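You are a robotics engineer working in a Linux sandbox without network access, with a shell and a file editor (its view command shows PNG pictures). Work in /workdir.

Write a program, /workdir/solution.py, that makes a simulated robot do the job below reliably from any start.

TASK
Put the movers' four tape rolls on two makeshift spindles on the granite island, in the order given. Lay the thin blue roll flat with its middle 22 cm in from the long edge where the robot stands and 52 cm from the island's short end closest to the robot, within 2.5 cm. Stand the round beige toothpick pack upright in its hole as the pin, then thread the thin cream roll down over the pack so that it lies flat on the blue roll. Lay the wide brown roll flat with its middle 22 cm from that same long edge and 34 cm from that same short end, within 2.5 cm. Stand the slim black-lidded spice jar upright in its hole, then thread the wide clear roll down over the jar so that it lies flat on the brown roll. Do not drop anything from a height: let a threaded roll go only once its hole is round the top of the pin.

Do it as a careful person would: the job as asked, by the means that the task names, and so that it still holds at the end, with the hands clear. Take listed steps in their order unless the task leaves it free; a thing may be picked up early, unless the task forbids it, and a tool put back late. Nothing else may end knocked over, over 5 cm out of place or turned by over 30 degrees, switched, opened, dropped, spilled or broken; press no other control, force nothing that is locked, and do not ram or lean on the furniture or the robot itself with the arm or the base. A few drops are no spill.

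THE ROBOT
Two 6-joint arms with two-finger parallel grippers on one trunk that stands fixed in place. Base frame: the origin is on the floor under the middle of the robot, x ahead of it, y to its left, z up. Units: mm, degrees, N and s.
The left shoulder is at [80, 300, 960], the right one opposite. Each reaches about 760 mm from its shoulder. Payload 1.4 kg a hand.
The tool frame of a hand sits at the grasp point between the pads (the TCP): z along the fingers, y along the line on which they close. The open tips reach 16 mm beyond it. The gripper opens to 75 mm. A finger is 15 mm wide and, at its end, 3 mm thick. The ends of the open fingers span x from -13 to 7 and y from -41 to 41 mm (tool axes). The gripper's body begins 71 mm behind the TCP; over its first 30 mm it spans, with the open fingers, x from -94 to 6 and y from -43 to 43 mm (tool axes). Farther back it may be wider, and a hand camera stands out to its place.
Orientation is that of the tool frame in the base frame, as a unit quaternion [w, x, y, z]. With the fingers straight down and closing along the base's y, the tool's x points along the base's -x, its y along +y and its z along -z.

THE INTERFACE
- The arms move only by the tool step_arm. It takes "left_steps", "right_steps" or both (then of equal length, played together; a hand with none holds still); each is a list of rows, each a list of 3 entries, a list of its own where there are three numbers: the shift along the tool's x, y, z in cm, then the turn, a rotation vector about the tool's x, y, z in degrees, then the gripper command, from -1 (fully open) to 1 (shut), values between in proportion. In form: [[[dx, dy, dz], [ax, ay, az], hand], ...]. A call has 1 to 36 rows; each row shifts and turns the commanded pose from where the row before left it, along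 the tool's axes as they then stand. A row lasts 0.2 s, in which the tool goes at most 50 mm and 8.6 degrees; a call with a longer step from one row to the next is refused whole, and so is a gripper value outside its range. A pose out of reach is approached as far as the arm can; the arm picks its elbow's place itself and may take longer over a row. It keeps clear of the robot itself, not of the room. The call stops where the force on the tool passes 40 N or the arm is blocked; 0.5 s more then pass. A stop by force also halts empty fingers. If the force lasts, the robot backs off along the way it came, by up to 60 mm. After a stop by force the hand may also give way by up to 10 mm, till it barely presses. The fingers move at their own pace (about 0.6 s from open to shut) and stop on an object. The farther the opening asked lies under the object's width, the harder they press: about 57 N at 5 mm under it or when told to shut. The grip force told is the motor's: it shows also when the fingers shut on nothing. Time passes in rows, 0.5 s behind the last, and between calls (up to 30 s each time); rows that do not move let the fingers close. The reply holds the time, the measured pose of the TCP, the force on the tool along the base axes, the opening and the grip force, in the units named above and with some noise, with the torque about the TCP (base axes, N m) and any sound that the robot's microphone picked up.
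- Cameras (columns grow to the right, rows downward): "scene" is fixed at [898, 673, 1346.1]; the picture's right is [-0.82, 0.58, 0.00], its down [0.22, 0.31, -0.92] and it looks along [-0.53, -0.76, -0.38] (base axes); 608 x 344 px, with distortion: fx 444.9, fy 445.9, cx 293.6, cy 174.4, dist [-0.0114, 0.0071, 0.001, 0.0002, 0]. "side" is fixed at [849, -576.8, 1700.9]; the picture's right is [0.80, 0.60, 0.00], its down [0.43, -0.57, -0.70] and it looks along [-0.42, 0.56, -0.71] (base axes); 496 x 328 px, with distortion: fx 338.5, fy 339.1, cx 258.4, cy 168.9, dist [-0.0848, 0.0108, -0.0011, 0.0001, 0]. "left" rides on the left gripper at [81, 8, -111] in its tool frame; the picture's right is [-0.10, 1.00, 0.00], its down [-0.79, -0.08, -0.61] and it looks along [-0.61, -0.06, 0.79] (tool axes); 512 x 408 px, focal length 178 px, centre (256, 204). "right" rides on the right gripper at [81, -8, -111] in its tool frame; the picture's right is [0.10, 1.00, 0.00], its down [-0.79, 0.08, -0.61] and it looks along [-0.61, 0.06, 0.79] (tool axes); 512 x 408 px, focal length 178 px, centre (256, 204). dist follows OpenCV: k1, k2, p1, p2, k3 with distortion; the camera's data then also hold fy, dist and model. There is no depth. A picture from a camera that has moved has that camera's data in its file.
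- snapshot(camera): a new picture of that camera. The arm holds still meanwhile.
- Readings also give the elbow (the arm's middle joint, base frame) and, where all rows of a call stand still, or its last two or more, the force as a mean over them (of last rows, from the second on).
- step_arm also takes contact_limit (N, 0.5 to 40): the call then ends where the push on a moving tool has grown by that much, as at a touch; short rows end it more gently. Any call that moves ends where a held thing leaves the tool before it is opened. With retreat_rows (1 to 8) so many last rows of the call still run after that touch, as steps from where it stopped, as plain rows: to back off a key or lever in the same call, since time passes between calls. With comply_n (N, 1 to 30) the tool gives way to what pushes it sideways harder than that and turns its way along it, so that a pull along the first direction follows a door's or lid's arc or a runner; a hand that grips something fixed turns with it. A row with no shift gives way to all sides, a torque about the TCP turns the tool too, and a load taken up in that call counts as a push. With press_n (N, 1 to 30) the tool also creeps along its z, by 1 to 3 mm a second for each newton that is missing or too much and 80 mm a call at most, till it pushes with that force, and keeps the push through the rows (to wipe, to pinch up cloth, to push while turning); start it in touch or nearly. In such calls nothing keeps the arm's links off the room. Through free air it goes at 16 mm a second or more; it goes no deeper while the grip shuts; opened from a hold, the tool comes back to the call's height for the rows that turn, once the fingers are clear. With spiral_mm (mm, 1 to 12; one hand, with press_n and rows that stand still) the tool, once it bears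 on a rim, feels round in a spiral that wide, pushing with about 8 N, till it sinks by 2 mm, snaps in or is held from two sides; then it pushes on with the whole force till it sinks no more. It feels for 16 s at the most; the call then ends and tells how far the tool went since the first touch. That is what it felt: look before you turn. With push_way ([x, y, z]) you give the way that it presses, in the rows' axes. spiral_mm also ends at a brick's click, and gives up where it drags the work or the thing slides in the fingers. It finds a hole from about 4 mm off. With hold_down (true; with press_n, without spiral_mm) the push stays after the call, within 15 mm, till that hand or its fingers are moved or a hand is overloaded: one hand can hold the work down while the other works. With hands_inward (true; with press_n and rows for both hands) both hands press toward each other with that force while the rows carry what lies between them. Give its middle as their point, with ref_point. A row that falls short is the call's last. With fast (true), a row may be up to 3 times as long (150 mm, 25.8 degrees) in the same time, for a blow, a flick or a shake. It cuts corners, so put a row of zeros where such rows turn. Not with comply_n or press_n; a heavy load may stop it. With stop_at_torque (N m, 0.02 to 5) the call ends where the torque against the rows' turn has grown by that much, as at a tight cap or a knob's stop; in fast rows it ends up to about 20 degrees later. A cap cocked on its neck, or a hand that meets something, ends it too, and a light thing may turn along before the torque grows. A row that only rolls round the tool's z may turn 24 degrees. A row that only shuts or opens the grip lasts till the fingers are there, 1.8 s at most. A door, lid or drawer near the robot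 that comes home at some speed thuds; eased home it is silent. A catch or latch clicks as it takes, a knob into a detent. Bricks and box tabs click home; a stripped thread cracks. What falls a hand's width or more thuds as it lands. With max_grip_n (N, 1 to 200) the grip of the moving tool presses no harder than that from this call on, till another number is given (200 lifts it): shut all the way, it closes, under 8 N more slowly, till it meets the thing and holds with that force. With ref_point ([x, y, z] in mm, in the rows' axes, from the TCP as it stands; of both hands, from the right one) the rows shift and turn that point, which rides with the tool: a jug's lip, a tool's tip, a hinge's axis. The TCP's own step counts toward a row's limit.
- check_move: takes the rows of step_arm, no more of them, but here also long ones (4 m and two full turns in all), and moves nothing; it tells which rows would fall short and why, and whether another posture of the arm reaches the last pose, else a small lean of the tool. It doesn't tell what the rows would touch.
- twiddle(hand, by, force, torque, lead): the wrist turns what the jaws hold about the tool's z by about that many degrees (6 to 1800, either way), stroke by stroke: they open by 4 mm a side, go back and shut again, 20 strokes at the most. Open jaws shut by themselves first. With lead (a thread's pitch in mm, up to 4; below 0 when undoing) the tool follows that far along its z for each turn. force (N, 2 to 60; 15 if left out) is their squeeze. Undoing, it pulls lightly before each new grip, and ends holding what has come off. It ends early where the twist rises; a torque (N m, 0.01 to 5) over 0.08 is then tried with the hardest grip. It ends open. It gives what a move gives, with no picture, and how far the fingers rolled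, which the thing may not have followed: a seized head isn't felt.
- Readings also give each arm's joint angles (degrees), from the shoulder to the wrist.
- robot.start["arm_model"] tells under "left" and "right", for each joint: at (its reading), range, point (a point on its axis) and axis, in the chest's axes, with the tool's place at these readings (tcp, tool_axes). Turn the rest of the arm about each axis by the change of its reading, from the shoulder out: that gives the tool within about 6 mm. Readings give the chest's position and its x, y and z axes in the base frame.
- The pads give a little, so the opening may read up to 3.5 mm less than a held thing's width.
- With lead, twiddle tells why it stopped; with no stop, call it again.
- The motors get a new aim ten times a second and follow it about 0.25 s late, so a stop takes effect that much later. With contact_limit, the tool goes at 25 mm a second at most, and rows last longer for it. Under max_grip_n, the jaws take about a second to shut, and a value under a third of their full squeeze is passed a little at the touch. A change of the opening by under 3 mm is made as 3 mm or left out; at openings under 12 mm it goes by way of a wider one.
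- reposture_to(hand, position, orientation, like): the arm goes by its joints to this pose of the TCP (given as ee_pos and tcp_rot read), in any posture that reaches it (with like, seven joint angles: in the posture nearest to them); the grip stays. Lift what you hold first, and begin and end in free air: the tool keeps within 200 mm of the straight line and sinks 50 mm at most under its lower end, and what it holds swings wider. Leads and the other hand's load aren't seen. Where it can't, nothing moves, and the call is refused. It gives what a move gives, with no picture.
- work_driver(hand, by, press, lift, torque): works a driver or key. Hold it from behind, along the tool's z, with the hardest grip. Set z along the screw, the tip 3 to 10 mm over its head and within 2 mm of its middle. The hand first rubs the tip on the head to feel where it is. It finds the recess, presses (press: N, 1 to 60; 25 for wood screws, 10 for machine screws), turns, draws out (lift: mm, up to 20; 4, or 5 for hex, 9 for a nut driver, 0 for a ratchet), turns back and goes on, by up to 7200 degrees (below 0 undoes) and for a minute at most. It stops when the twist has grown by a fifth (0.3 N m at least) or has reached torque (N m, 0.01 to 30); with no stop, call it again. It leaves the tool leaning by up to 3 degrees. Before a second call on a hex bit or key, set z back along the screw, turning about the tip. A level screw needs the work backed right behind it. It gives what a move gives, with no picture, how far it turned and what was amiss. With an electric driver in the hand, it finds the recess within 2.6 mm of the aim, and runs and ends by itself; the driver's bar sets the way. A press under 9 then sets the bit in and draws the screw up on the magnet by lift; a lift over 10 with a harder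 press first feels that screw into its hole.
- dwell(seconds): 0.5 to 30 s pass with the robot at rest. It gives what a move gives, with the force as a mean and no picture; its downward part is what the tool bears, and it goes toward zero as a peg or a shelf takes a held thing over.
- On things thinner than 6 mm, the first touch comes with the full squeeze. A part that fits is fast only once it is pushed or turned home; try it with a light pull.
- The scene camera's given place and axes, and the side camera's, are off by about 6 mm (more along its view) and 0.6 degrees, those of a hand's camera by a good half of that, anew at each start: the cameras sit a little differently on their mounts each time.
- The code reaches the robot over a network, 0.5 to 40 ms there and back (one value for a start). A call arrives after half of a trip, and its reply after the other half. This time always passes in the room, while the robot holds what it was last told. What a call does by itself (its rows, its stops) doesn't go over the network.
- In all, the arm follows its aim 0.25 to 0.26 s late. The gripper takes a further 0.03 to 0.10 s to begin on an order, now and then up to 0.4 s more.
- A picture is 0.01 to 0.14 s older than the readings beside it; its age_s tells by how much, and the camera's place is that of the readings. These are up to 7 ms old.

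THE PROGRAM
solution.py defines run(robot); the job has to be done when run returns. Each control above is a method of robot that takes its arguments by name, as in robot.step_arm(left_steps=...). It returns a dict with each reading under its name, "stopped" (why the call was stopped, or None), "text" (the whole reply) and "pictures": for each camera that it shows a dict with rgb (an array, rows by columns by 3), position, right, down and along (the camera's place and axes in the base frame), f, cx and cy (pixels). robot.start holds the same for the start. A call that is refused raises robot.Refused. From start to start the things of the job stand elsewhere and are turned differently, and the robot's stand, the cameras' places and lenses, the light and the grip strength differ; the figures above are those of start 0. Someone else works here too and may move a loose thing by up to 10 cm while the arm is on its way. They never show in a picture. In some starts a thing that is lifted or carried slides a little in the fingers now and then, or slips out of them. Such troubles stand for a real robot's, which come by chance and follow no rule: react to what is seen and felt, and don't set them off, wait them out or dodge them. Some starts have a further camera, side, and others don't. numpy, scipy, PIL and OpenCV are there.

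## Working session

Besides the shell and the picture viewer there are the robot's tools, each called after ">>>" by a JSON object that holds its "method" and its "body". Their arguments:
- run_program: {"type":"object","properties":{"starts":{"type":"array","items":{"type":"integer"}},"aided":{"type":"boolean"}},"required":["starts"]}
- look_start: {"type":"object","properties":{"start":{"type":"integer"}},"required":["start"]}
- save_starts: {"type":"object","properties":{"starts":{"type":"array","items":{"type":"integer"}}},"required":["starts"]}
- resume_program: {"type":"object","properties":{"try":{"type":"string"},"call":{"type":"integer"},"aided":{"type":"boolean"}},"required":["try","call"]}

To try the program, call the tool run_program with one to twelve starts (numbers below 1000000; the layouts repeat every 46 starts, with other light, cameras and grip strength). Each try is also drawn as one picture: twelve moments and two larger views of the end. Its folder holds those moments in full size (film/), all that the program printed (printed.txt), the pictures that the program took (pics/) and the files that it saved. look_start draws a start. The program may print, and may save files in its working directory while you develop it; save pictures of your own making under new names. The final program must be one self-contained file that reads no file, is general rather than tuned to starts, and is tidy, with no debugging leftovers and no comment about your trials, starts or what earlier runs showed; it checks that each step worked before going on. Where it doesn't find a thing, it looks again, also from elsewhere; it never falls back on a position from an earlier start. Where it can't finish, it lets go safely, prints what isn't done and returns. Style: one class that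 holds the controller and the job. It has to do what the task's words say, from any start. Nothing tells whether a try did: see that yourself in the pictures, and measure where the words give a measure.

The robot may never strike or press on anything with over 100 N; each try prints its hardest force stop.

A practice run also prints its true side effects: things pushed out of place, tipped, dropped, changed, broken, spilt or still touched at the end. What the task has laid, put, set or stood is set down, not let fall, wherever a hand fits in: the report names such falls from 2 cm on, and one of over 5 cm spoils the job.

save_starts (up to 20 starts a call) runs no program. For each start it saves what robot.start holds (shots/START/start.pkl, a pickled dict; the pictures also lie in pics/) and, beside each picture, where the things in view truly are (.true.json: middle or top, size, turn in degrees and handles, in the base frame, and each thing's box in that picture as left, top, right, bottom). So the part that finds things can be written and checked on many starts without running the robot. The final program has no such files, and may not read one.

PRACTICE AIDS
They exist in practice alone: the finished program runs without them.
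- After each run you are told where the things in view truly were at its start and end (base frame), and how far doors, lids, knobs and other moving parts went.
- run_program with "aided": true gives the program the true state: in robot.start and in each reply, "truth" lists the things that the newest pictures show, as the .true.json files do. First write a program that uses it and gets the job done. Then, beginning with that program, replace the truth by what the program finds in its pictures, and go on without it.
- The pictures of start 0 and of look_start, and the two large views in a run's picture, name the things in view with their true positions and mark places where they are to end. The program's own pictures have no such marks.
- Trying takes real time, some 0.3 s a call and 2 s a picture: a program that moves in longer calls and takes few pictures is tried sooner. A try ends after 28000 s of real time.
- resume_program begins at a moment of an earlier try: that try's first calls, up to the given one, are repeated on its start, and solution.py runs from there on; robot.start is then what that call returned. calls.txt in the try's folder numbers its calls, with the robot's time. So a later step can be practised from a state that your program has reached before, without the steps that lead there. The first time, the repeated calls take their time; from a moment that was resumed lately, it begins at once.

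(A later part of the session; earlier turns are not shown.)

```bash
cd /workdir/runs; for s in 144 155 156; do echo == $s; grep "^PICK\|^Setback\|CLOSE" 030_start$s/notes.txt | cut -c1-140 | sed -n '3,14p'; done; echo == 162; awk '/PICK clear/{f=1} f' 030_start162/notes.txt | cut -c1-260 | head -14; grep -n "clear" 030_start162/notes.txt | grep -o "#[0-9]* look [a-z]*\|clear?*:[0-9./!-]*" | tr '\n' ' ' | cut -c1-1800
```

```text
== 144
PICK pack right cost 79 tilt 74 off [ 0.   0.  67.1] at [ 705.4 -220.1  914.2] to [ 789.7 -230.1  914. ] body aside True t=47.1 call 44
  CLOSE past 16.5 plan 67.1 74.0 true 68.5 74.4
PICK pack right cost 312 tilt 46 off [ 0.  0. 53.] at [ 648.9 -226.8  913.1] to [609.6 -94.2 914. ] body aside False t=82.3 call 80
  CLOSE past 11.2 plan 53.0 46.0 true 53.3 46.4
PICK cream right cost 11 tilt 47 off [-1.8 42.7 22.1] at [ 625.2 -329.6  914.1] to [607.4 -95.8 938. ] wall aside False t=128.5 call 126
  CLOSE past 11.6 plan 22.1 47.0 true 23.4 47.3
PICK brown left cost 8 tilt 41 off [-22.3 -38.6  44. ] at [476.6  93.1 913.9] to [606.5  85.9 914. ] wall aside False t=176.5 call 176
  CLOSE past 10.0 plan 44.0 41.0 true 43.7 41.5
PICK jar left cost 19 tilt 78 off [ 0.   0.  91.2] at [730.6  94.3 914.1] to [610.4  85.8 914. ] body aside False t=221.6 call 220
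  CLOSE past 16.1 plan 90.9 76.0 true 91.6 76.7
PICK clear left cost 11 tilt 56 off [ -3.3 -44.4  41.4] at [635.  286.5 914. ] to [606.4  84.  962. ] wall aside False t=267.9 call 270
  CLOSE past 14.5 plan 41.4 56.0 true 42.2 56.4
== 155
PICK pack right cost 97 tilt 76 off [ 0.   0.  66.7] at [ 738.5 -159.1  914.3] to [ 781.2 -169.1  914. ] body aside True t=61.6 call 59
Setback: the fingers do not get round the pack
PICK pack right cost 327 tilt 66 off [ 0.  0. 53.] at [ 740.2 -158.7  914.2] to [606.2 -90.  914. ] body aside False t=91.0 call 91
  CLOSE past 14.6 plan 53.0 66.0 true 53.0 65.9
PICK cream right cost 11 tilt 47 off [-5.3 42.4 22.1] at [ 604.4 -283.1  913.9] to [606.5 -89.5 938. ] wall aside False t=146.5 call 146
  CLOSE past 11.4 plan 22.1 47.0 true 21.3 47.5
PICK brown left cost 9 tilt 41 off [13.3 42.5 44. ] at [537.3 117.3 913.9] to [605.3  89.2 914. ] wall aside False t=199.7 call 202
  CLOSE past 11.2 plan 43.6 44.0 true 44.6 44.5
PICK clear left cost 67 tilt 47 off [ -5.1 -44.3  43.1] at [662.  270.6 914.1] to [583.3  97.7 962. ] wall aside True t=244.7 call 247
  CLOSE past 12.1 plan 43.1 47.0 true 41.6 46.2
PICK clear left cost 42 tilt 82 off [-50.9  20.3  26.2] at [579.9  92.8 961.4] to [815.1 259.7 940. ] faces aside True t=284.6 call 288
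  CLOSE past 16.2 plan 26.2 82.0 true 76.1 82.2
== 156
PICK pack right cost 97 tilt 76 off [ 0.   0.  66.7] at [ 736.6 -213.4  914.2] to [ 789.  -223.4  914. ] body aside True t=56.8 call 53
Setback: the fingers do not get round the pack
PICK pack right cost 320 tilt 64 off [ 0.  0. 53.] at [ 738.4 -213.2  914.1] to [ 605.1 -146.9  914. ] body aside False t=88.9 call 87
  CLOSE past 15.2 plan 53.0 64.0 true 54.9 64.4
PICK cream right cost 11 tilt 44 off [-9.6 41.6 22.6] at [ 658.3 -323.   914.1] to [ 604.6 -146.9  938. ] wall aside False t=138.6 call 136
  CLOSE past 11.9 plan 22.6 44.0 true 23.7 43.8
PICK brown left cost 9 tilt 47 off [-15.5 -41.8  43.1] at [485.9 173.1 913.7] to [605.7  34.2 914. ] wall aside False t=188.2 call 187
  CLOSE past 11.6 plan 43.1 47.0 true 43.4 47.3
PICK jar left cost 17 tilt 78 off [ 0.   0.  91.2] at [716.6  37.4 914. ] to [605.7  33.9 914. ] body aside False t=231.2 call 229
  CLOSE past 15.5 plan 91.2 78.0 true 90.5 78.6
PICK clear left cost 13 tilt 56 off [ -6.2 -44.1  41.4] at [647.1 247.  914.1] to [606.4  32.6 962. ] wall aside False t=281.5 call 281
  CLOSE past 13.7 plan 41.4 56.0 true 42.8 56.2
== 162
PICK clear left cost 27 tilt 56 off [ 1.8 44.5 41.4] at [651.  246.3 914.1] to [604.9  28.1 962. ] wall aside False t=324.6 call 325
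  #57 look left pick:1097 H[-8.2 -1.9 10.8 -2.5 -3.4  0.1] clear[-0.  -0.9  0.1]t0 | clear:0.84/0.63/1 brown:0.34/0.70/0 jar- pack- blue- cream-
  steer 3 miss[-0.3 -1.5 -1.1] ang 0.4 lag[ 0.2 -0.5 -6.2] F[-0.1, -0.2, 2.0] w45.6
  #58 look left pick:1103 H[-8.4 -0.1  9.1 -2.2 -3.8  0. ] clear[ 0.3 -1.   0.1]t0 | clear:0.51/0.34/3 brown- pack- blue- jar- cream-
  steer 3 miss[-0.1 -0.6  1.1] ang 1.0 lag[-0.1 -1.3 -7.2] F[0.4, 0.0, 1.9] w45.6
  #59 look left close_in:1081 H[-8.1 -0.1  8.9 -2.2 -3.8  0. ] clear[ 0.3 -1.   0.1]t0 | clear:0.29/0.36/-1! brown- pack- blue- jar- cream- clear?:0.38/0.28/-1!
Setback: the clear is not in sight
  steer 10 miss[-0.1 -0.4 -1.7] ang 0.4 lag[ 0.6 -0.2  1.3] F[-4.0, -0.3, -3.3] w45.6
  resync
  #60 look scene survey:1050 H[ 5.4 -1.   0.6 -0.   0.1 -0.5] clear[ 0.3 -1.   0.1]t0 | clear:0.88/0.69/1 cream:0.76/0.72/0 brown:0.77/0.63/1 blue:0.55/0.72/0 jar:0.43/0.67/0 pack:0.50/0.54/3 long edge:0.87/0.87/0 short end:0.79/0.74/0
PICK clear left cost 30 tilt 56 off [ 1.8 44.5 41.4] at [651.4 246.2 914.1] to [605.3  28.6 962. ] wall aside False t=354.5 call 352
  #61 look left pick:1097 H[-7.4 -0.3  9.8 -2.4 -3.7  0.1] clear[ 0.3 -1.   0.1]t0 | clear:0.86/0.64/1 brown:0.40/0.61/0 jar- pack- blue- cream-
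  steer 8 miss[0.9 0.2 5.9] ang 0.7 lag[-0.9 -1.3 -4.9] F[1.4, -0.1, 1.9] w45.6
  #62 look left pick:1103 H[-8.   0.1  9.7 -2.4 -3.5  0.2] clear[ 0.5 -1.   0.1]t0 | clear:0.55/0.42/1 pack- brown- blue- jar- cream-
#0 look scene clear?:0.87/0.69/-1 #1 look side clear:0.77/0.56/0 #2 look left clear:0.80/0.63/1 #3 look right clear:0.82/0.68/1 #4 look right clear:0.02/0.16/-1! clear:0.85/0.66/1 #5 look right clear:0.83/0.60/3 #6 look right clear:0.77/0.57/1 #7 look right clear:0.82/0.62/1 #8 look right clear:0.81/0.76/2 #9 look right clear:0.79/0.71/1 #10 look right clear:0.76/0.74/1 #11 look right clear:0.90/0.72/0 #12 look right #13 look right #14 look right #15 look right #16 look right #17 look right #18 look right #19 look right #20 look right #21 look right #22 look right #23 look right #24 look right clear:0.74/0.76/1 #25 look right #26 look right #27 look right #28 look right clear:0.90/0.75/0 #29 look right clear:0.88/0.74/0 #30 look right clear:0.82/0.66/1 #31 look right clear:0.90/0.72/0 #32 look right #33 look right #34 look right #35 look right #36 look right clear:0.91/0.70/0 #37 look right clear:0.90/0.72/0 #38 look right clear:0.86/0.68/0 #39 look right clear:0.91/0.68/0 #40 look left clear:0.88/0.67/1 #41 look left clear:0.76/0.68/1 #42 look left clear:0.62/0.59/2 #43 look left clear:0.75/0.74/1 #44 look left #45 look left #46 look left #47 look left #48 look left #49 look left #50 look left #51 look left #52 look left #53 look scene clear:0.88/0.67/1 #54 look left #55 look left #56 look left #57 look left clear:0.84/0.63/1 #58 look left clear:0.51/0.34/3 #59 look left clear:0.29/0.36/-1! clear?:0.38/0.28/-1! #60 look scene clear:0.88/0.69/1 #61 look left clear:0.86/0.64/1 #62 look left clear:0.55/0.42/1 #63 look left clear:0.30/0.36/-1! clear?:0.39/0.22/-1!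 #64 look scene clear:0.88/0.68/0 #65 look left clear:0.86/0.63/0 #66 look left clear:0.51/0.34/2 #67 look left clear:0.31/0.31/-1! clear?:0.39/0.25/-1! #68 look scene clear:0.90/0.69/1 #69 look left clear:0.86/0.
```

```bash
cd /workdir; ls; ls dev | head -80; wc -l src/*; cat src/build.sh
```

```text
dev
ds
pics
runs
shots
solution.py
src
start0
view
__pycache__
aided.py
arm_view.py
core.py
data.py
dist.py
e1.py
e2.py
e3.py
e4.py
e5.py
e6.py
e7.py
e8.py
ed.py
fk.py
geo.py
grid.py
h1.py
h2.py
harness.py
inject_pack.py
j4.py
j6.py
kin.py
label.py
lag.py
mont.py
n.sh
p1.py
p2.py
plan0.py
q1.py
q2.py
q3.py
r1.py
reg.py
s1.py
s2.py
s3.py
showlog.py
slide.py
solution_018.py
src_011
src_026
src_027
src_029
summ.py
sweep.py
t1.py
t10.py
t11.py
t12.py
t13.py
t14.py
t2.py
t3.py
t4.py
t5.py
t6.py
t7.py
t8.py
t9.py
track.py
v.py
    2 src/build.sh
  224 src/head.py
   28 src/init.py
  250 src/job.py
  213 src/know.py
  104 src/move.py
  214 src/plan.py
  229 src/see.py
 1264 total
cd /workdir/src; cat head.py init.py see.py know.py plan.py move.py job.py > ../dev/core.py
cat ../dev/core.py ../dev/harness.py > ../solution.py
```

```bash
cd /workdir; cat src/head.py src/init.py src/see.py 2>/dev/null || ls src
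```

```text
"""Threads four tape rolls on two makeshift spindles on the granite island.

Things are round, so a pose is six numbers: the middle of the foot and the axis. One Kalman filter holds
these poses, the island's corner and the error of every camera. Units are mm and degrees.
"""
import contextlib
import itertools
import re
from types import SimpleNamespace as Record

import cv2
import numpy as np
from scipy.linalg import block_diag
from scipy.spatial import KDTree
from scipy.spatial.transform import Rotation

TOP, SLAB = 914.0, 30.0
UP = np.array([0.0, 0.0, 1.0])
HANDS = {"left": 1, "right": -1}
HAND_ERROR = np.array([5, 5, 7, 3, 3, 3.0])
HAND_DRIFT = np.array([1.8, 1.8, 1.8, 0.4, 0.4, 0.4])
CAMERA_ERROR = np.array([6, 6, 6, 0.5, 0.5, 0.5])

# The island's edges: a point counted from the corner, and the direction with the top on its right.
EDGES = {"long edge": ((0, -450, 0), (0, 1, 0)), "short end": ((240, 0, 0), (1, 0, 0))}

# Mean and spread of log brightness, warmth, tint and upright stripes, with the granite's colour as zero.
PAINTS = {
    "granite": ((0, 0, 0, -0.45), (0.11, 0.04, 0.012, 0.45)),
    "shade": ((-0.3, 0.02, 0.015, -0.4), (0.2, 0.06, 0.025, 0.55)),
    "glare": ((0.3, -0.11, -0.01, -0.3), (0.16, 0.06, 0.016, 0.6)),
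    "blue": ((-0.65, -0.56, -0.12, -0.4), (0.25, 0.1, 0.07, 0.8)),
    "blue top": ((-0.15, -0.52, -0.09, -0.4), (0.2, 0.14, 0.08, 0.9)),
    "cream": ((0, -0.045, -0.029, -0.5), (0.17, 0.026, 0.009, 0.6)),
    "cream top": ((0.43, -0.09, -0.043, -0.5), (0.09, 0.03, 0.015, 0.9)),
    "brown": ((-0.72, 0.45, 0.01, -0.2), (0.17, 0.09, 0.025, 0.8)),
    "brown top": ((-0.22, 0.3, 0.025, -0.6), (0.17, 0.13, 0.028, 0.8)),
    "clear": ((-0.3, 0.35, -0.125, -0.3), (0.17, 0.06, 0.025, 0.8)),
    "clear top": ((0.17, 0.24, -0.125, -0.6), (0.11, 0.09, 0.035, 0.9)),
    "card": ((-0.55, 0.165, -0.01, -0.6), (0.22, 0.04, 0.018, 0.7)),
    "card top": ((0.07, 0.14, -0.045, -0.6), (0.15, 0.08, 0.03, 1.0)),
    "sticks": ((-0.02, -0.012, -0.002, 0.7), (0.22, 0.028, 0.014, 0.55)),
    "stick tips": ((0.45, -0.09, -0.03, -0.2), (0.07, 0.028, 0.024, 0.6)),
    "label": ((0.05, -0.13, -0.005, -0.1), (0.26, 0.04, 0.02, 0.8)),
    "spice": ((-1.05, 0.13, 0.6, -0.3), (0.42, 0.1, 0.17, 0.9)),
    "lid": ((-1.45, -0.14, 0.02, -0.4), (0.5, 0.07, 0.055, 1.0)),
    "lid top": ((-0.6, -0.21, -0.005, -0.6), (0.2, 0.05, 0.025, 0.8)),
}
UNGLARED = np.float32([-0.05, 0.026, 0])
PAINT = {name: index for index, name in enumerate(PAINTS)}
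TELLING = np.array([0.4 if name.startswith(("card", "label", "lid")) else 1 for name in PAINTS] + [0, 0])
STONE, NOTHING = len(PAINTS), len(PAINTS) + 1


def thing(*tubes):
    """A thing made of tubes: outer radius, inner radius, bottom, top, paint of the wall, paint of the top."""
    return Record(tubes=[(*tube[:4], PAINT[tube[4]], PAINT[tube[5]]) for tube in tubes],
                  radius=tubes[0][0], hole=tubes[-1][1], height=tubes[-1][3])


def roll(paint, radius, height):
    top = paint + " top"
    return thing((radius, 44, 1.4, height - 1.4, paint, top), (44, 41, 0, height, top, top),
                 (41, 38, 0, height, "card", "card top"))


THINGS = {
    "blue": roll("blue", 50, 24),
    "brown": roll("brown", 54, 48),
    "clear": roll("clear", 54, 48),
    "jar": thing((22, 0, 3, 13, "spice", "spice"), (22, 0, 13, 71, "label", "spice"), (22, 0, 71, 76, "spice", "spice"),
                 (19.6, 0, 76, 86.5, "spice", "spice"), (19.5, 0, 86.5, 99.3, "lid", "lid top")),
    "cream": roll("cream", 50, 24),
    "pack": thing((30.7, 0, 1.5, 67, "sticks", "stick tips")),
}


def placing(name, hosts, spot, rise=20, fall=0, drag=0, task=None):
    """A step that puts a thing at a spot, counted from under its last host or else from the island's corner.

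    The thing clears what is there at `rise` over the spot, is lowered to `fall` over it, and drawn back by `drag`.
    """
    return Record(name=name, hosts=hosts, spot=spot, level=spot[2], rise=rise, fall=fall, drag=drag, task=task)


STEPS = {step.name: step for step in (
    placing("blue", (), (220, -520, 0), task="lay the blue roll in its place"),
    placing("pack", ("blue",), (0, 0, 0), 38, task="stand the toothpick pack in the blue roll"),
    placing("cream", ("blue", "pack"), (0, 0, 24), 55, 15, task="thread the cream roll over the pack"),
    placing("brown", (), (220, -340, 0), task="lay the brown roll in its place"),
    placing("jar", ("brown",), (0, 0, 0), 62, task="stand the spice jar in the brown roll"),
    placing("clear", ("brown", "jar"), (0, 0, 48), 65, task="thread the clear roll over the jar"))}
SITES = STEPS["blue"], STEPS["brown"]

# A roll is held by its wall and a pin by its body. A roll that overhangs another can be held by its faces, as a
# hook for a pin that is out of reach. Per hold: the jaws' openings for taking and for putting, how much they open
# to let go, the way in and out as offsets (up, back), and how far the load is pitched forward.
HOLDS = {
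    "wall": Record(taking=46, putting=24, loose=14, far=(75, 50), near=(35, 0), out=(40, 0), pitch=0),
    "body": Record(taking=75, putting=75, loose=25, far=(70, 110), near=(15, 55), out=(40, 0), pitch=0),
    "faces": Record(taking=75, putting=48, loose=30, far=(40, 90), near=(0, 45), out=(0, 50), pitch=8),
}

# One finger's outline as the hand camera sees it, in tool axes with y counted from the pad.
FINGER = np.array([(-53, 0, -55), (-8, 0, 14.4), (7.5, 0, 16), (6, 2.4, 16), (5.3, 7.6, -10.6), (6.5, 24.4, -53.6),
                   (8, 24, -66), (-60, 24, -70)])

# Balls round the hand (x, y, z, radius in tool axes): one finger, counted from its pad, and the rest.
FINGER_BALLS = np.array([(-1, 2, 11, 6), (-3, 3, -2, 10), (-8, 6, -20, 15), (-16, 12, -40, 22), (-16, 14, -62, 24),
                         (-55, 10, -62, 24)])
HAND_BALLS = np.array([(-20, 22, -88, 30), (-20, -22, -88, 30), (-68, 22, -88, 30), (-68, -22, -88, 30),
                       (-44, 0, -130, 35), (-44, 0, -170, 42), (-44, 0, -240, 45),
                       (20, 4, -122, 10), (45, 6, -122, 10), (65, 7, -122, 10), (88, 8, -120, 17)])
HEADINGS = np.arange(-50, 51, 10)
IMPOSSIBLE = 1000
FAR = 715  # Up to this far from its first joint, an arm takes a pin with ease.
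SPARE = 7  # Nearer than this to its full stretch, the soft arm cannot be steered.

# Where the left hand waits and where else it looks from: place, heading and tilt. The right one mirrors it.
LOOKOUTS = [((330, 400, 1075), -15, 31), ((420, 170, 1110), -15, 35), ((360, 600, 1080), 5, 38)]


def unit(vectors):
    return vectors / (np.linalg.norm(vectors, axis=-1, keepdims=True) + 1e-12)


def turn(rotation_vector):
    return Rotation.from_rotvec(rotation_vector, degrees=True).as_matrix()


def twist(axes):
    return Rotation.from_matrix(axes).as_rotvec(degrees=True)


def frame(point, axes=np.eye(3)):
    """One frame, or a stack of them."""
    result = np.zeros(max(np.shape(point)[:-1], axes.shape[:-2], key=len) + (4, 4))
    result[..., :3, :3], result[..., :3, 3], result[..., 3, 3] = axes, point, 1
    return result


def facing(heading, tilt):
    """The tool's axes with the fingers tilted from straight down toward a heading."""
    return turn([0, 0, heading]) @ turn([0, 180 - tilt, 0])


def ahead(tools, up=UP):
    """The level direction in which tools point, be their jaws side by side or one over the other."""
    return unit(np.cross(tools[..., :3, 1] + np.cross(up, tools[..., :3, 2]), up))


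def between(start, end, pace):
    """Frames that lead evenly from one to the other, without the first."""
    shift, swing = end[:3, 3] - start[:3, 3], twist(start[:3, :3].T @ end[:3, :3])
    count = 1 + int(max(np.linalg.norm(shift) / pace, np.linalg.norm(swing) / 7))
    shares = np.arange(1, count + 1)[:, None] / count
    return frame(start[:3, 3] + shares * shift, start[:3, :3] @ turn(shares * swing))


def carried(by, pose):
    """A thing's pose, given in the frame `by`, in that frame's parent."""
    return np.r_[by[:3, :3] @ pose[:3] + by[:3, 3], by[:3, :3] @ pose[3:]]


def cheapest(plans):
    return min(plans, key=lambda plan: plan.cost)


def blur(image, sigma):
    return cv2.GaussianBlur(image, (0, 0), sigma)


def project(view, points):
    depth = points[..., 2:]
    return np.where(depth > 5, points[..., :2] / np.maximum(depth, 5) * view.focal + view.centre, -99)


def cells(view, points):
    """Row and column of the pixels that show the points; those outside land on the unusable border."""
    scale = view.focal / np.maximum(points[..., 2], 0.01)
    return tuple(np.clip(points[..., i] * scale + float(view.centre[i] + 0.5), 0, size - 1).astype(np.int32)
                 for i, size in zip((1, 0), view.usable.shape))


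def sample(image, pixels):
    return cv2.remap(image, pixels.astype(np.float32), None, cv2.INTER_LINEAR, borderMode=cv2.BORDER_REPLICATE)


def cast(name, pose, rays):
    """How far along each ray from the camera it meets the thing, and the paint there."""
    foot, axis, shape = pose[:3], unit(pose[3:]), THINGS[name]
    depth, paint = np.full(len(rays), np.inf), np.full(len(rays), NOTHING)
    middle = foot + axis * shape.height / 2
    if middle @ middle - np.max(unit(rays) @ middle, initial=0) ** 2 > shape.radius ** 2 + shape.height ** 2 / 4:
        return depth, paint
    eye_height, rise = -foot @ axis, rays @ axis + 1e-9
    eye, flat = -foot - eye_height * axis, rays - rise[:, None] * axis
    a, b = (flat ** 2).sum(1) + 1e-9, flat @ eye

    def within(radius):
        root = np.sqrt(np.maximum(b * b - a * (eye @ eye - radius ** 2), 0))
        return (-b - root) / a, (-b + root) / a

    for outer, inner, bottom, top, wall, face in shape.tubes:
        ends = (bottom - eye_height) / rise, (top - eye_height) / rise
        enter, leave = within(outer)
        enter, leave = np.maximum(enter, np.minimum(*ends)), np.minimum(leave, np.maximum(*ends))
        hole = within(inner)
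        enter = np.where((enter > hole[0]) & (enter < hole[1]), hole[1], enter)
        hit = (enter > 0) & (enter < leave) & (enter < depth)
        depth[hit], paint[hit] = enter[hit], np.where(enter == ends[1], face, wall)[hit]
    return depth, paint


def climb(score, start, spread, rounds, rng):
    """Cross-entropy search for the best score; `score` gets the present guess and the tries round it."""
    best, scatter = start, 2 * spread
    for _ in range(rounds):
        tries = best + rng.standard_normal((240, len(start))) @ np.linalg.cholesky(scatter).T
        surprise = ((tries - start) * np.linalg.solve(spread, (tries - start).T).T).sum(1)
        elite = tries[np.argsort(0.004 * surprise - score(best, tries))[:14]]
        best, scatter = elite.mean(0), 1.5 * np.cov(elite.T) + 0.1 * scatter
    return best


class Job:
    def __init__(self, robot):
        self.robot, self.now, self.rng = robot, robot.start, np.random.default_rng(0)
        pictures = robot.start["pictures"]
        self.fixed = [camera for camera in pictures if camera not in HANDS]
        self.part = {name: 6 * i + np.arange(6) for i, name in enumerate([*THINGS, *HANDS, *self.fixed])}
        size = 6 * len(self.part) + 3
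        self.part.update({name: [size - 1 - i] for i, name in enumerate([*EDGES, "yaw"])})
        self.state, self.doubt = np.zeros(size), np.zeros((size, size))
        self.found, self.unsure, self.setbacks = set(), set(THINGS), []
        self.held, self.granite, self.arms = {}, {}, {}
        self.assume("long edge", 300, 300)
        self.assume("short end", 250, 300)
        self.assume("yaw", 0, 0.5)
        for camera in self.fixed:
            self.assume(camera, 0, CAMERA_ERROR)
        for hand in HANDS:
            self.assume(hand, 0, HAND_ERROR)
            tool = self.reading(hand)
            self.arms[hand] = Record(
                chain=self.chain(robot.start["arm_model"][hand], robot.start["chest position"]),
                mount=np.linalg.inv(tool) @ self.camera_frame(pictures[hand]), mount_error=np.zeros(3),
                seen_at=tool, spin=0, aim=tool, jaws=75, hold=None, parked=False, astray=False)

    def reading(self, hand):
        w, x, y, z = self.now[hand + "_tcp_rot"]
        return frame(self.now[hand + "_ee_pos"], Rotation.from_quat([x, y, z, w]).as_matrix())

    # ---- Pictures

    def develop(self, camera, picture):
        """Turns a picture into maps of how much each pixel looks like each paint."""
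        rgb, centre = np.asarray(picture["rgb"]), np.array([picture["cx"], picture["cy"]], float)
        focal = picture["f"]
        if picture.get("dist") is not None:
            lens = lambda fy: np.array([[focal, 0, centre[0]], [0, fy, centre[1]], [0, 0, 1]])
            maps = cv2.initUndistortRectifyMap(lens(picture["fy"]), np.array(picture["dist"], float), None,
                                               lens(focal), rgb.shape[1::-1], cv2.CV_32FC1)
            rgb = cv2.remap(rgb, *maps, cv2.INTER_CUBIC)
        view = Record(camera=camera, focal=focal, centre=centre, told=self.camera_frame(picture), missed=set(),
                      usable=np.pad(np.ones(np.array(rgb.shape[:2]) - 4, bool), 2))
        red, green, blue = np.log(rgb.astype(np.float32) + 12).transpose(2, 0, 1)
        warmth = green - blue
        colour = np.dstack([(red + 2 * green + blue) / 4, warmth, red - green - 0.55 * warmth])
        fingers = np.zeros(rgb.shape[:2], np.uint8)
        if camera in HANDS:
            view.tool = view.told @ np.linalg.inv(self.arms[camera].mount)
            self.drift(camera, view.tool)
            for outline in self.fingers(camera):
                pixels = project(view, outline - self.arms[camera].mount_error).round().astype(np.int32)
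                cv2.fillConvexPoly(fingers, cv2.convexHull(pixels), 1)
            fingers[int(pixels[6, 1]):] = 1
            fingers = cv2.dilate(fingers, np.ones((5, 5), np.uint8))
        place = self.placed(view, self.state)
        top = np.dstack(np.broadcast_arrays(*np.ogrid[390:900:8, -550:170:8], TOP)).reshape(-1, 3)
        top = (top - place[:3, 3]) @ place[:3, :3]
        bare = (view.usable & (fingers == 0))[cells(view, top)]
        bare[bare] = self.scenery(self.poses(view), top[bare])[1] == NOTHING
        stone = blur(colour, 0.8)[cells(view, top[bare])]
        if camera in self.granite:
            stone = stone[abs(stone[:, 1] - self.granite[camera][1] + 0.03) < 0.13]
        if len(stone) > 150:
            warmest = np.argsort(stone[:, 1])[int(0.6 * len(stone)):int(0.95 * len(stone))]
            self.granite[camera] = np.median(stone[warmest], 0) - UNGLARED
        view.colour = colour - self.granite.get(camera, np.median(colour, (0, 1)))
        smooth = blur(view.colour, 0.7)
        grey = (smooth[..., 0] < -0.3) & (abs(smooth[..., 1] + 0.2) < 0.16) & (abs(smooth[..., 2]) < 0.08)
        view.usable &= cv2.dilate(fingers & grey, np.ones((5, 5), np.uint8)) == 0
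        view.paints = self.paint_maps([*smooth.transpose(2, 0, 1), self.stripes(view, place[2, :3])])
        return view

    @staticmethod
    def camera_frame(picture):
        axes = np.array([picture["right"], picture["down"], picture["along"]]).T
        return frame(picture["position"], Rotation.from_matrix(axes).as_matrix())

    @staticmethod
    def stripes(view, up):
        """Log ratio of the contrast across the upright direction to that along it."""
        rows, columns = np.indices(view.usable.shape)
        angle = np.arctan2(up[1] - (rows - view.centre[1]) / view.focal * up[2],
                           up[0] - (columns - view.centre[0]) / view.focal * up[2]).astype(np.float32)
        dx, dy = (cv2.Scharr(view.colour[..., 0].copy(), -1, *order) / 32 for order in ((1, 0), (0, 1)))
        across, along = dx * np.sin(angle) - dy * np.cos(angle), dx * np.cos(angle) + dy * np.sin(angle)
        return np.log((blur(abs(across), 1.8) + 0.002) / (blur(abs(along), 1.8) + 0.002))

    @staticmethod
    def paint_maps(features):
        density = np.array([(1 + sum(((x - m) / s) ** 2 for x, m, s in zip(features, mean, spread)) / 12) ** -8
                            / (34 * float(np.prod(spread))) for mean, spread in PAINTS.values()])
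        stone = density[0] + 0.25 * density[1] + 0.1 * density[2]
        warm = np.exp(-((features[1] - 0.03) / 0.13) ** 4 - (features[2] / 0.07) ** 4)
        return np.concatenate([density / (density + stone + 0.5), [warm, 0 * warm]])

    def fingers(self, hand):
        """Both fingers' outlines in the frame of the hand's camera, as it is told."""
        mount = self.arms[hand].mount
        outline = FINGER + [0, self.now[hand + "_grip_width"] / 2, 0]
        return [(outline * [1, side, 1] - mount[:3, 3]) @ mount[:3, :3] for side in (1, -1)]

    def calibrate(self, view):
        """Finds from the fingers' outline how the camera really sits on its hand."""
        steps = np.linspace(0.1, 0.9, 6)[:, None, None]
        points, outward = [], []
        for side, outline in zip((1, -1), self.fingers(view.camera)):
            runs = np.diff(outline[:6], axis=0)
            points.append(outline[:5] + steps * runs)
            outward.append(unit(side * np.cross(runs, points[-1])[..., :2]))
        points, outward = np.reshape(points, (-1, 3)), np.reshape(outward, (-1, 2))
        light = np.minimum(view.colour[..., 0], -0.3)

        def contrast(_, errors, gap):
            pixels = project(view, points - errors[:, None])
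            return 2 * (sample(light, pixels + gap * outward) - sample(light, pixels - gap * outward)).mean(1)

        rough = climb(lambda *args: contrast(*args, 3), np.zeros(3), 9 * np.eye(3), 3, self.rng)
        self.arms[view.camera].mount_error = climb(lambda *args: contrast(*args, 1), rough, 4 * np.eye(3), 5, self.rng)

    # ---- Fitting one thing in one picture; poses are in the camera's frame

    @staticmethod
    def scenery(poses, rays):
        """Depth and paint of the first thing on each ray."""
        depth, paint = np.full(len(rays), np.inf), np.full(len(rays), NOTHING)
        for name, pose in poses.items():
            own_depth, own_paint = cast(name, pose, rays)
            paint, depth = np.where(own_depth < depth, own_paint, paint), np.minimum(own_depth, depth)
        return depth, paint

    def patch(self, name, pose, others):
        """Points on the thing and beside it, with the paint that they should and should not show."""
        if name in EDGES:
            points, normals = self.outline(name, pose, others)[:2]
            sides = np.array([-0.025, -0.008, 0.008, 0.025])
            on = np.repeat(sides < 0, len(points)) / 120
            return Record(points=np.vstack([points + side * points[:, 2:] * normals for side in sides]),
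                          paint=np.full(len(on), STONE), on=on, off=on[::-1])
        shape, axis = THINGS[name], unit(pose[3:])
        middle = pose[:3] + axis * shape.height / 2
        across = unit(np.cross(axis, middle))
        upward = unit(np.cross(middle, across))
        tall = shape.height / 2 * abs(axis @ upward) + shape.radius * abs(axis @ unit(middle))
        count = np.arange(520)
        spots = (2 * np.c_[count / len(count), count * 0.618034 % 1] - 1) * [shape.radius + 10, tall + 10] * 1.15
        rays = middle + spots @ [across, upward]
        depth, paint = cast(name, pose, rays)
        on, cover = np.isfinite(depth), self.scenery(others, rays)[0]
        if not on.any():
            return Record(points=rays, paint=paint, on=0.0 * count, off=0.0 * count)
        weight = on / np.sqrt(np.bincount(paint)[paint]) * TELLING[paint]
        gaps, nearest = KDTree(spots[on]).query(spots[~on])
        paint[~on] = paint[on][nearest]
        off = np.zeros(len(rays))
        off[~on] = np.exp(-gaps / 12) * TELLING[paint[~on]]
        return Record(points=rays * np.where(on, depth, 1)[:, None], paint=paint,
                      on=weight / weight.sum() * (depth < cover), off=off / (off.sum() + 1e-9) * np.isinf(cover))

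    @staticmethod
    def rate(view, patch, pose, tries):
        """How well the picture shows the patch when its thing is moved from the pose to each try (up to 1)."""
        arms, leans = patch.points - pose[:3], (tries[:, 3:] - pose[3:])[..., None]
        turns = np.eye(3) + leans * pose[3:] - pose[3:, None] * leans.transpose(0, 2, 1)
        rows, columns = cells(view, (turns @ arms.T + tries[:, :3, None]).astype(np.float32).transpose(0, 2, 1))
        usable = view.usable[rows, columns]
        match = view.paints[patch.paint, rows, columns] * usable
        on, off = (match @ weight / (0.7 * (usable @ weight) + 0.3) for weight in (patch.on, patch.off))
        return on - off

    def outline(self, name, pose, others):
        """The thing's visible edges: points, normals, the paints behind and ahead, the length each stands for."""
        foot, axis = pose[:3], unit(pose[3:])
        if name in EDGES:
            points = foot + np.linspace(-0.92, 0.92, 60)[:, None] * np.linalg.norm(EDGES[name][0]) * axis
            points = points[self.scenery(others, points)[1] == NOTHING]
            return (points, unit(np.cross(axis, points)), *(np.full(len(points), x) for x in (STONE, NOTHING, 6)))
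        across = unit(np.cross(axis, foot))
        toward = np.cross(axis, across)
        angles = (np.arange(40)[:, None] + 0.5) * np.pi / 20
        ring, tubes = np.cos(angles) * toward + np.sin(angles) * across, THINGS[name].tubes
        parts = [(foot + radius * ring + height * axis, np.cross(axis, ring), radius * np.pi / 20) for radius, height
                 in sorted({(radius, height) for tube in tubes for radius in tube[:2] if radius for height in tube[2:4]})]
        for (radius, _, bottom, top, *_), side in itertools.product(tubes, (1, -1)):
            near = min(radius / max(-foot @ toward, 1e-6), 1)
            rim = foot + radius * (near * toward + side * np.sqrt(1 - near ** 2) * across)
            heights = np.arange(bottom + 2, top, 4)[:, None]
            parts.append((rim + heights * axis, np.tile(axis, (len(heights), 1)), 4))
        points, runs = (np.vstack([part[i] for part in parts]) for i in (0, 1))
        normals = np.cross(runs, unit(points))
        lengths = np.concatenate([np.full(len(part[0]), part[2]) for part in parts]) * np.linalg.norm(normals, axis=1)
        normals = unit(normals)
        depth, paint = self.scenery({**others, name: pose}, np.vstack([points - 0.3 * normals, points + 0.3 * normals]))
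        behind, ahead = paint.reshape(2, -1)
        seen = (behind != ahead) & ((1 - depth.reshape(2, -1).min(0)) * np.linalg.norm(points, axis=1) < 7)
        return points[seen], normals[seen], behind[seen], ahead[seen], lengths[seen]

    @staticmethod
    def trace(view, points, normals, behind, ahead, reach):
        """For each edge point: how many pixels along its normal the picture has that edge, and how clearly."""
        way, steps = unit(normals[:, :2]), np.arange(-reach - 2, reach + 2.1, 0.5)
        lines = project(view, points)[:, None] + steps[:, None] * way[:, None]
        colour = sum(sample(view.colour, lines + shift * way[:, None, ::-1] * [1, -1]) for shift in (-1.3, 0, 1.3)) / 3
        slope = np.linalg.norm((colour[:, 6:-2] - colour[:, 2:-6]) * [1, 2, 3], axis=2)
        columns, rows = np.clip(lines + 0.5, 0, np.array(view.usable.shape[::-1]) - 1).astype(int).transpose(2, 0, 1)
        change = view.paints[ahead[:, None], rows, columns] - view.paints[behind[:, None], rows, columns]
        steps = steps[4:-4]
        strength = slope / (slope + 0.15) * np.clip(0.15 + change[:, 8:] - change[:, :-8], 0.02, 1)
        each, best = np.arange(len(points)), (strength * np.exp(-0.5 * (steps / reach) ** 2)).argmax(1)
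        nearby = np.clip(best[:, None] + np.arange(-3, 4), 0, len(steps) - 1)
        peak = slope[each[:, None], nearby] ** 4 + 1e-12
        offset = (peak * steps[nearby]).sum(1) / peak.sum(1)
        return offset, np.minimum(3 * strength[each, best], 1), view.usable[rows, columns][:, 3:-3].all(1)

    def snap(self, view, name, start, spread, others):
        """Draws a pose onto the picture's edges; gives it with its covariance and the share of edges that fit."""
        pose, prior, known, fitting = start, np.linalg.inv(2 * spread), 0, 0
        for reach in (4, 3, 2, 2):
            points, normals, behind, ahead, lengths = self.outline(name, pose, others)
            if len(points) < 6:
                break
            offset, clarity, usable = self.trace(view, points, normals, behind, ahead, reach)
            scale = view.focal / np.maximum(points[:, 2], 5)
            shift = normals * (scale / np.maximum(np.linalg.norm(normals[:, :2], axis=1), 0.1))[:, None]
            arms = points - pose[:3]
            rows = np.c_[shift, shift * (arms @ pose[3:])[:, None] - (shift @ pose[3:])[:, None] * arms]
            share = np.minimum(lengths * scale / 6, 1) * usable
            step = np.zeros(6)
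            for _ in range(4):
                agreement = clarity / (1 + ((offset - rows @ step) / (0.3 * reach + 0.3)) ** 2) ** 2
                known = rows.T @ (rows * (share * (agreement + 0.03))[:, None])
                step = np.linalg.solve(known + prior, rows.T @ (share * agreement * offset) + prior @ (start - pose))
            pose, fitting = pose + step, share @ agreement / (share.sum() + 1)
            pose[3:] = unit(pose[3:])
        return pose, np.linalg.inv(known + prior / 100), fitting

    def fit(self, view, name, start, spread, others):
        """The thing's pose near `start`, first by its colours and then by its edges."""
        score = lambda pose, tries: self.rate(view, self.patch(name, pose, others), pose, tries)
        pose = climb(score, start, spread, 4, self.rng)
        pose, noise, fitting = self.snap(view, name, pose, spread, others)
        colours = score(pose, pose[None])[0]
        return Record(pose=pose, noise=noise, colours=colours, edges=fitting, quality=(colours + fitting) / 2)

    def scan(self, view, name, spots, others):
        """The best looking places for the upright thing among spots on the top."""
        eye = np.linalg.inv(self.placed(view, self.state))
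        poses = np.c_[spots @ eye[:3, :3].T + eye[:3, 3], np.tile(eye[:3, 2], (len(spots), 1))]
        poses, spots = (array[view.usable[cells(view, poses[:, :3])] & (poses[:, 2] > 60)] for array in (poses, spots))
        blocks, scores = spots[:, :2] // 80 @ [1, 100], np.zeros(len(spots))
        for block in np.unique(blocks):
            inside = poses[blocks == block]
            scores[blocks == block] = self.rate(view, self.patch(name, inside.mean(0), others), inside.mean(0), inside)
        found = []
        while len(found) < 3 and scores.size and scores.max() > 0.12:
            found.append(spots[scores.argmax()])
            scores[np.linalg.norm(spots - found[-1], axis=1) < 50] = 0
        return found
```

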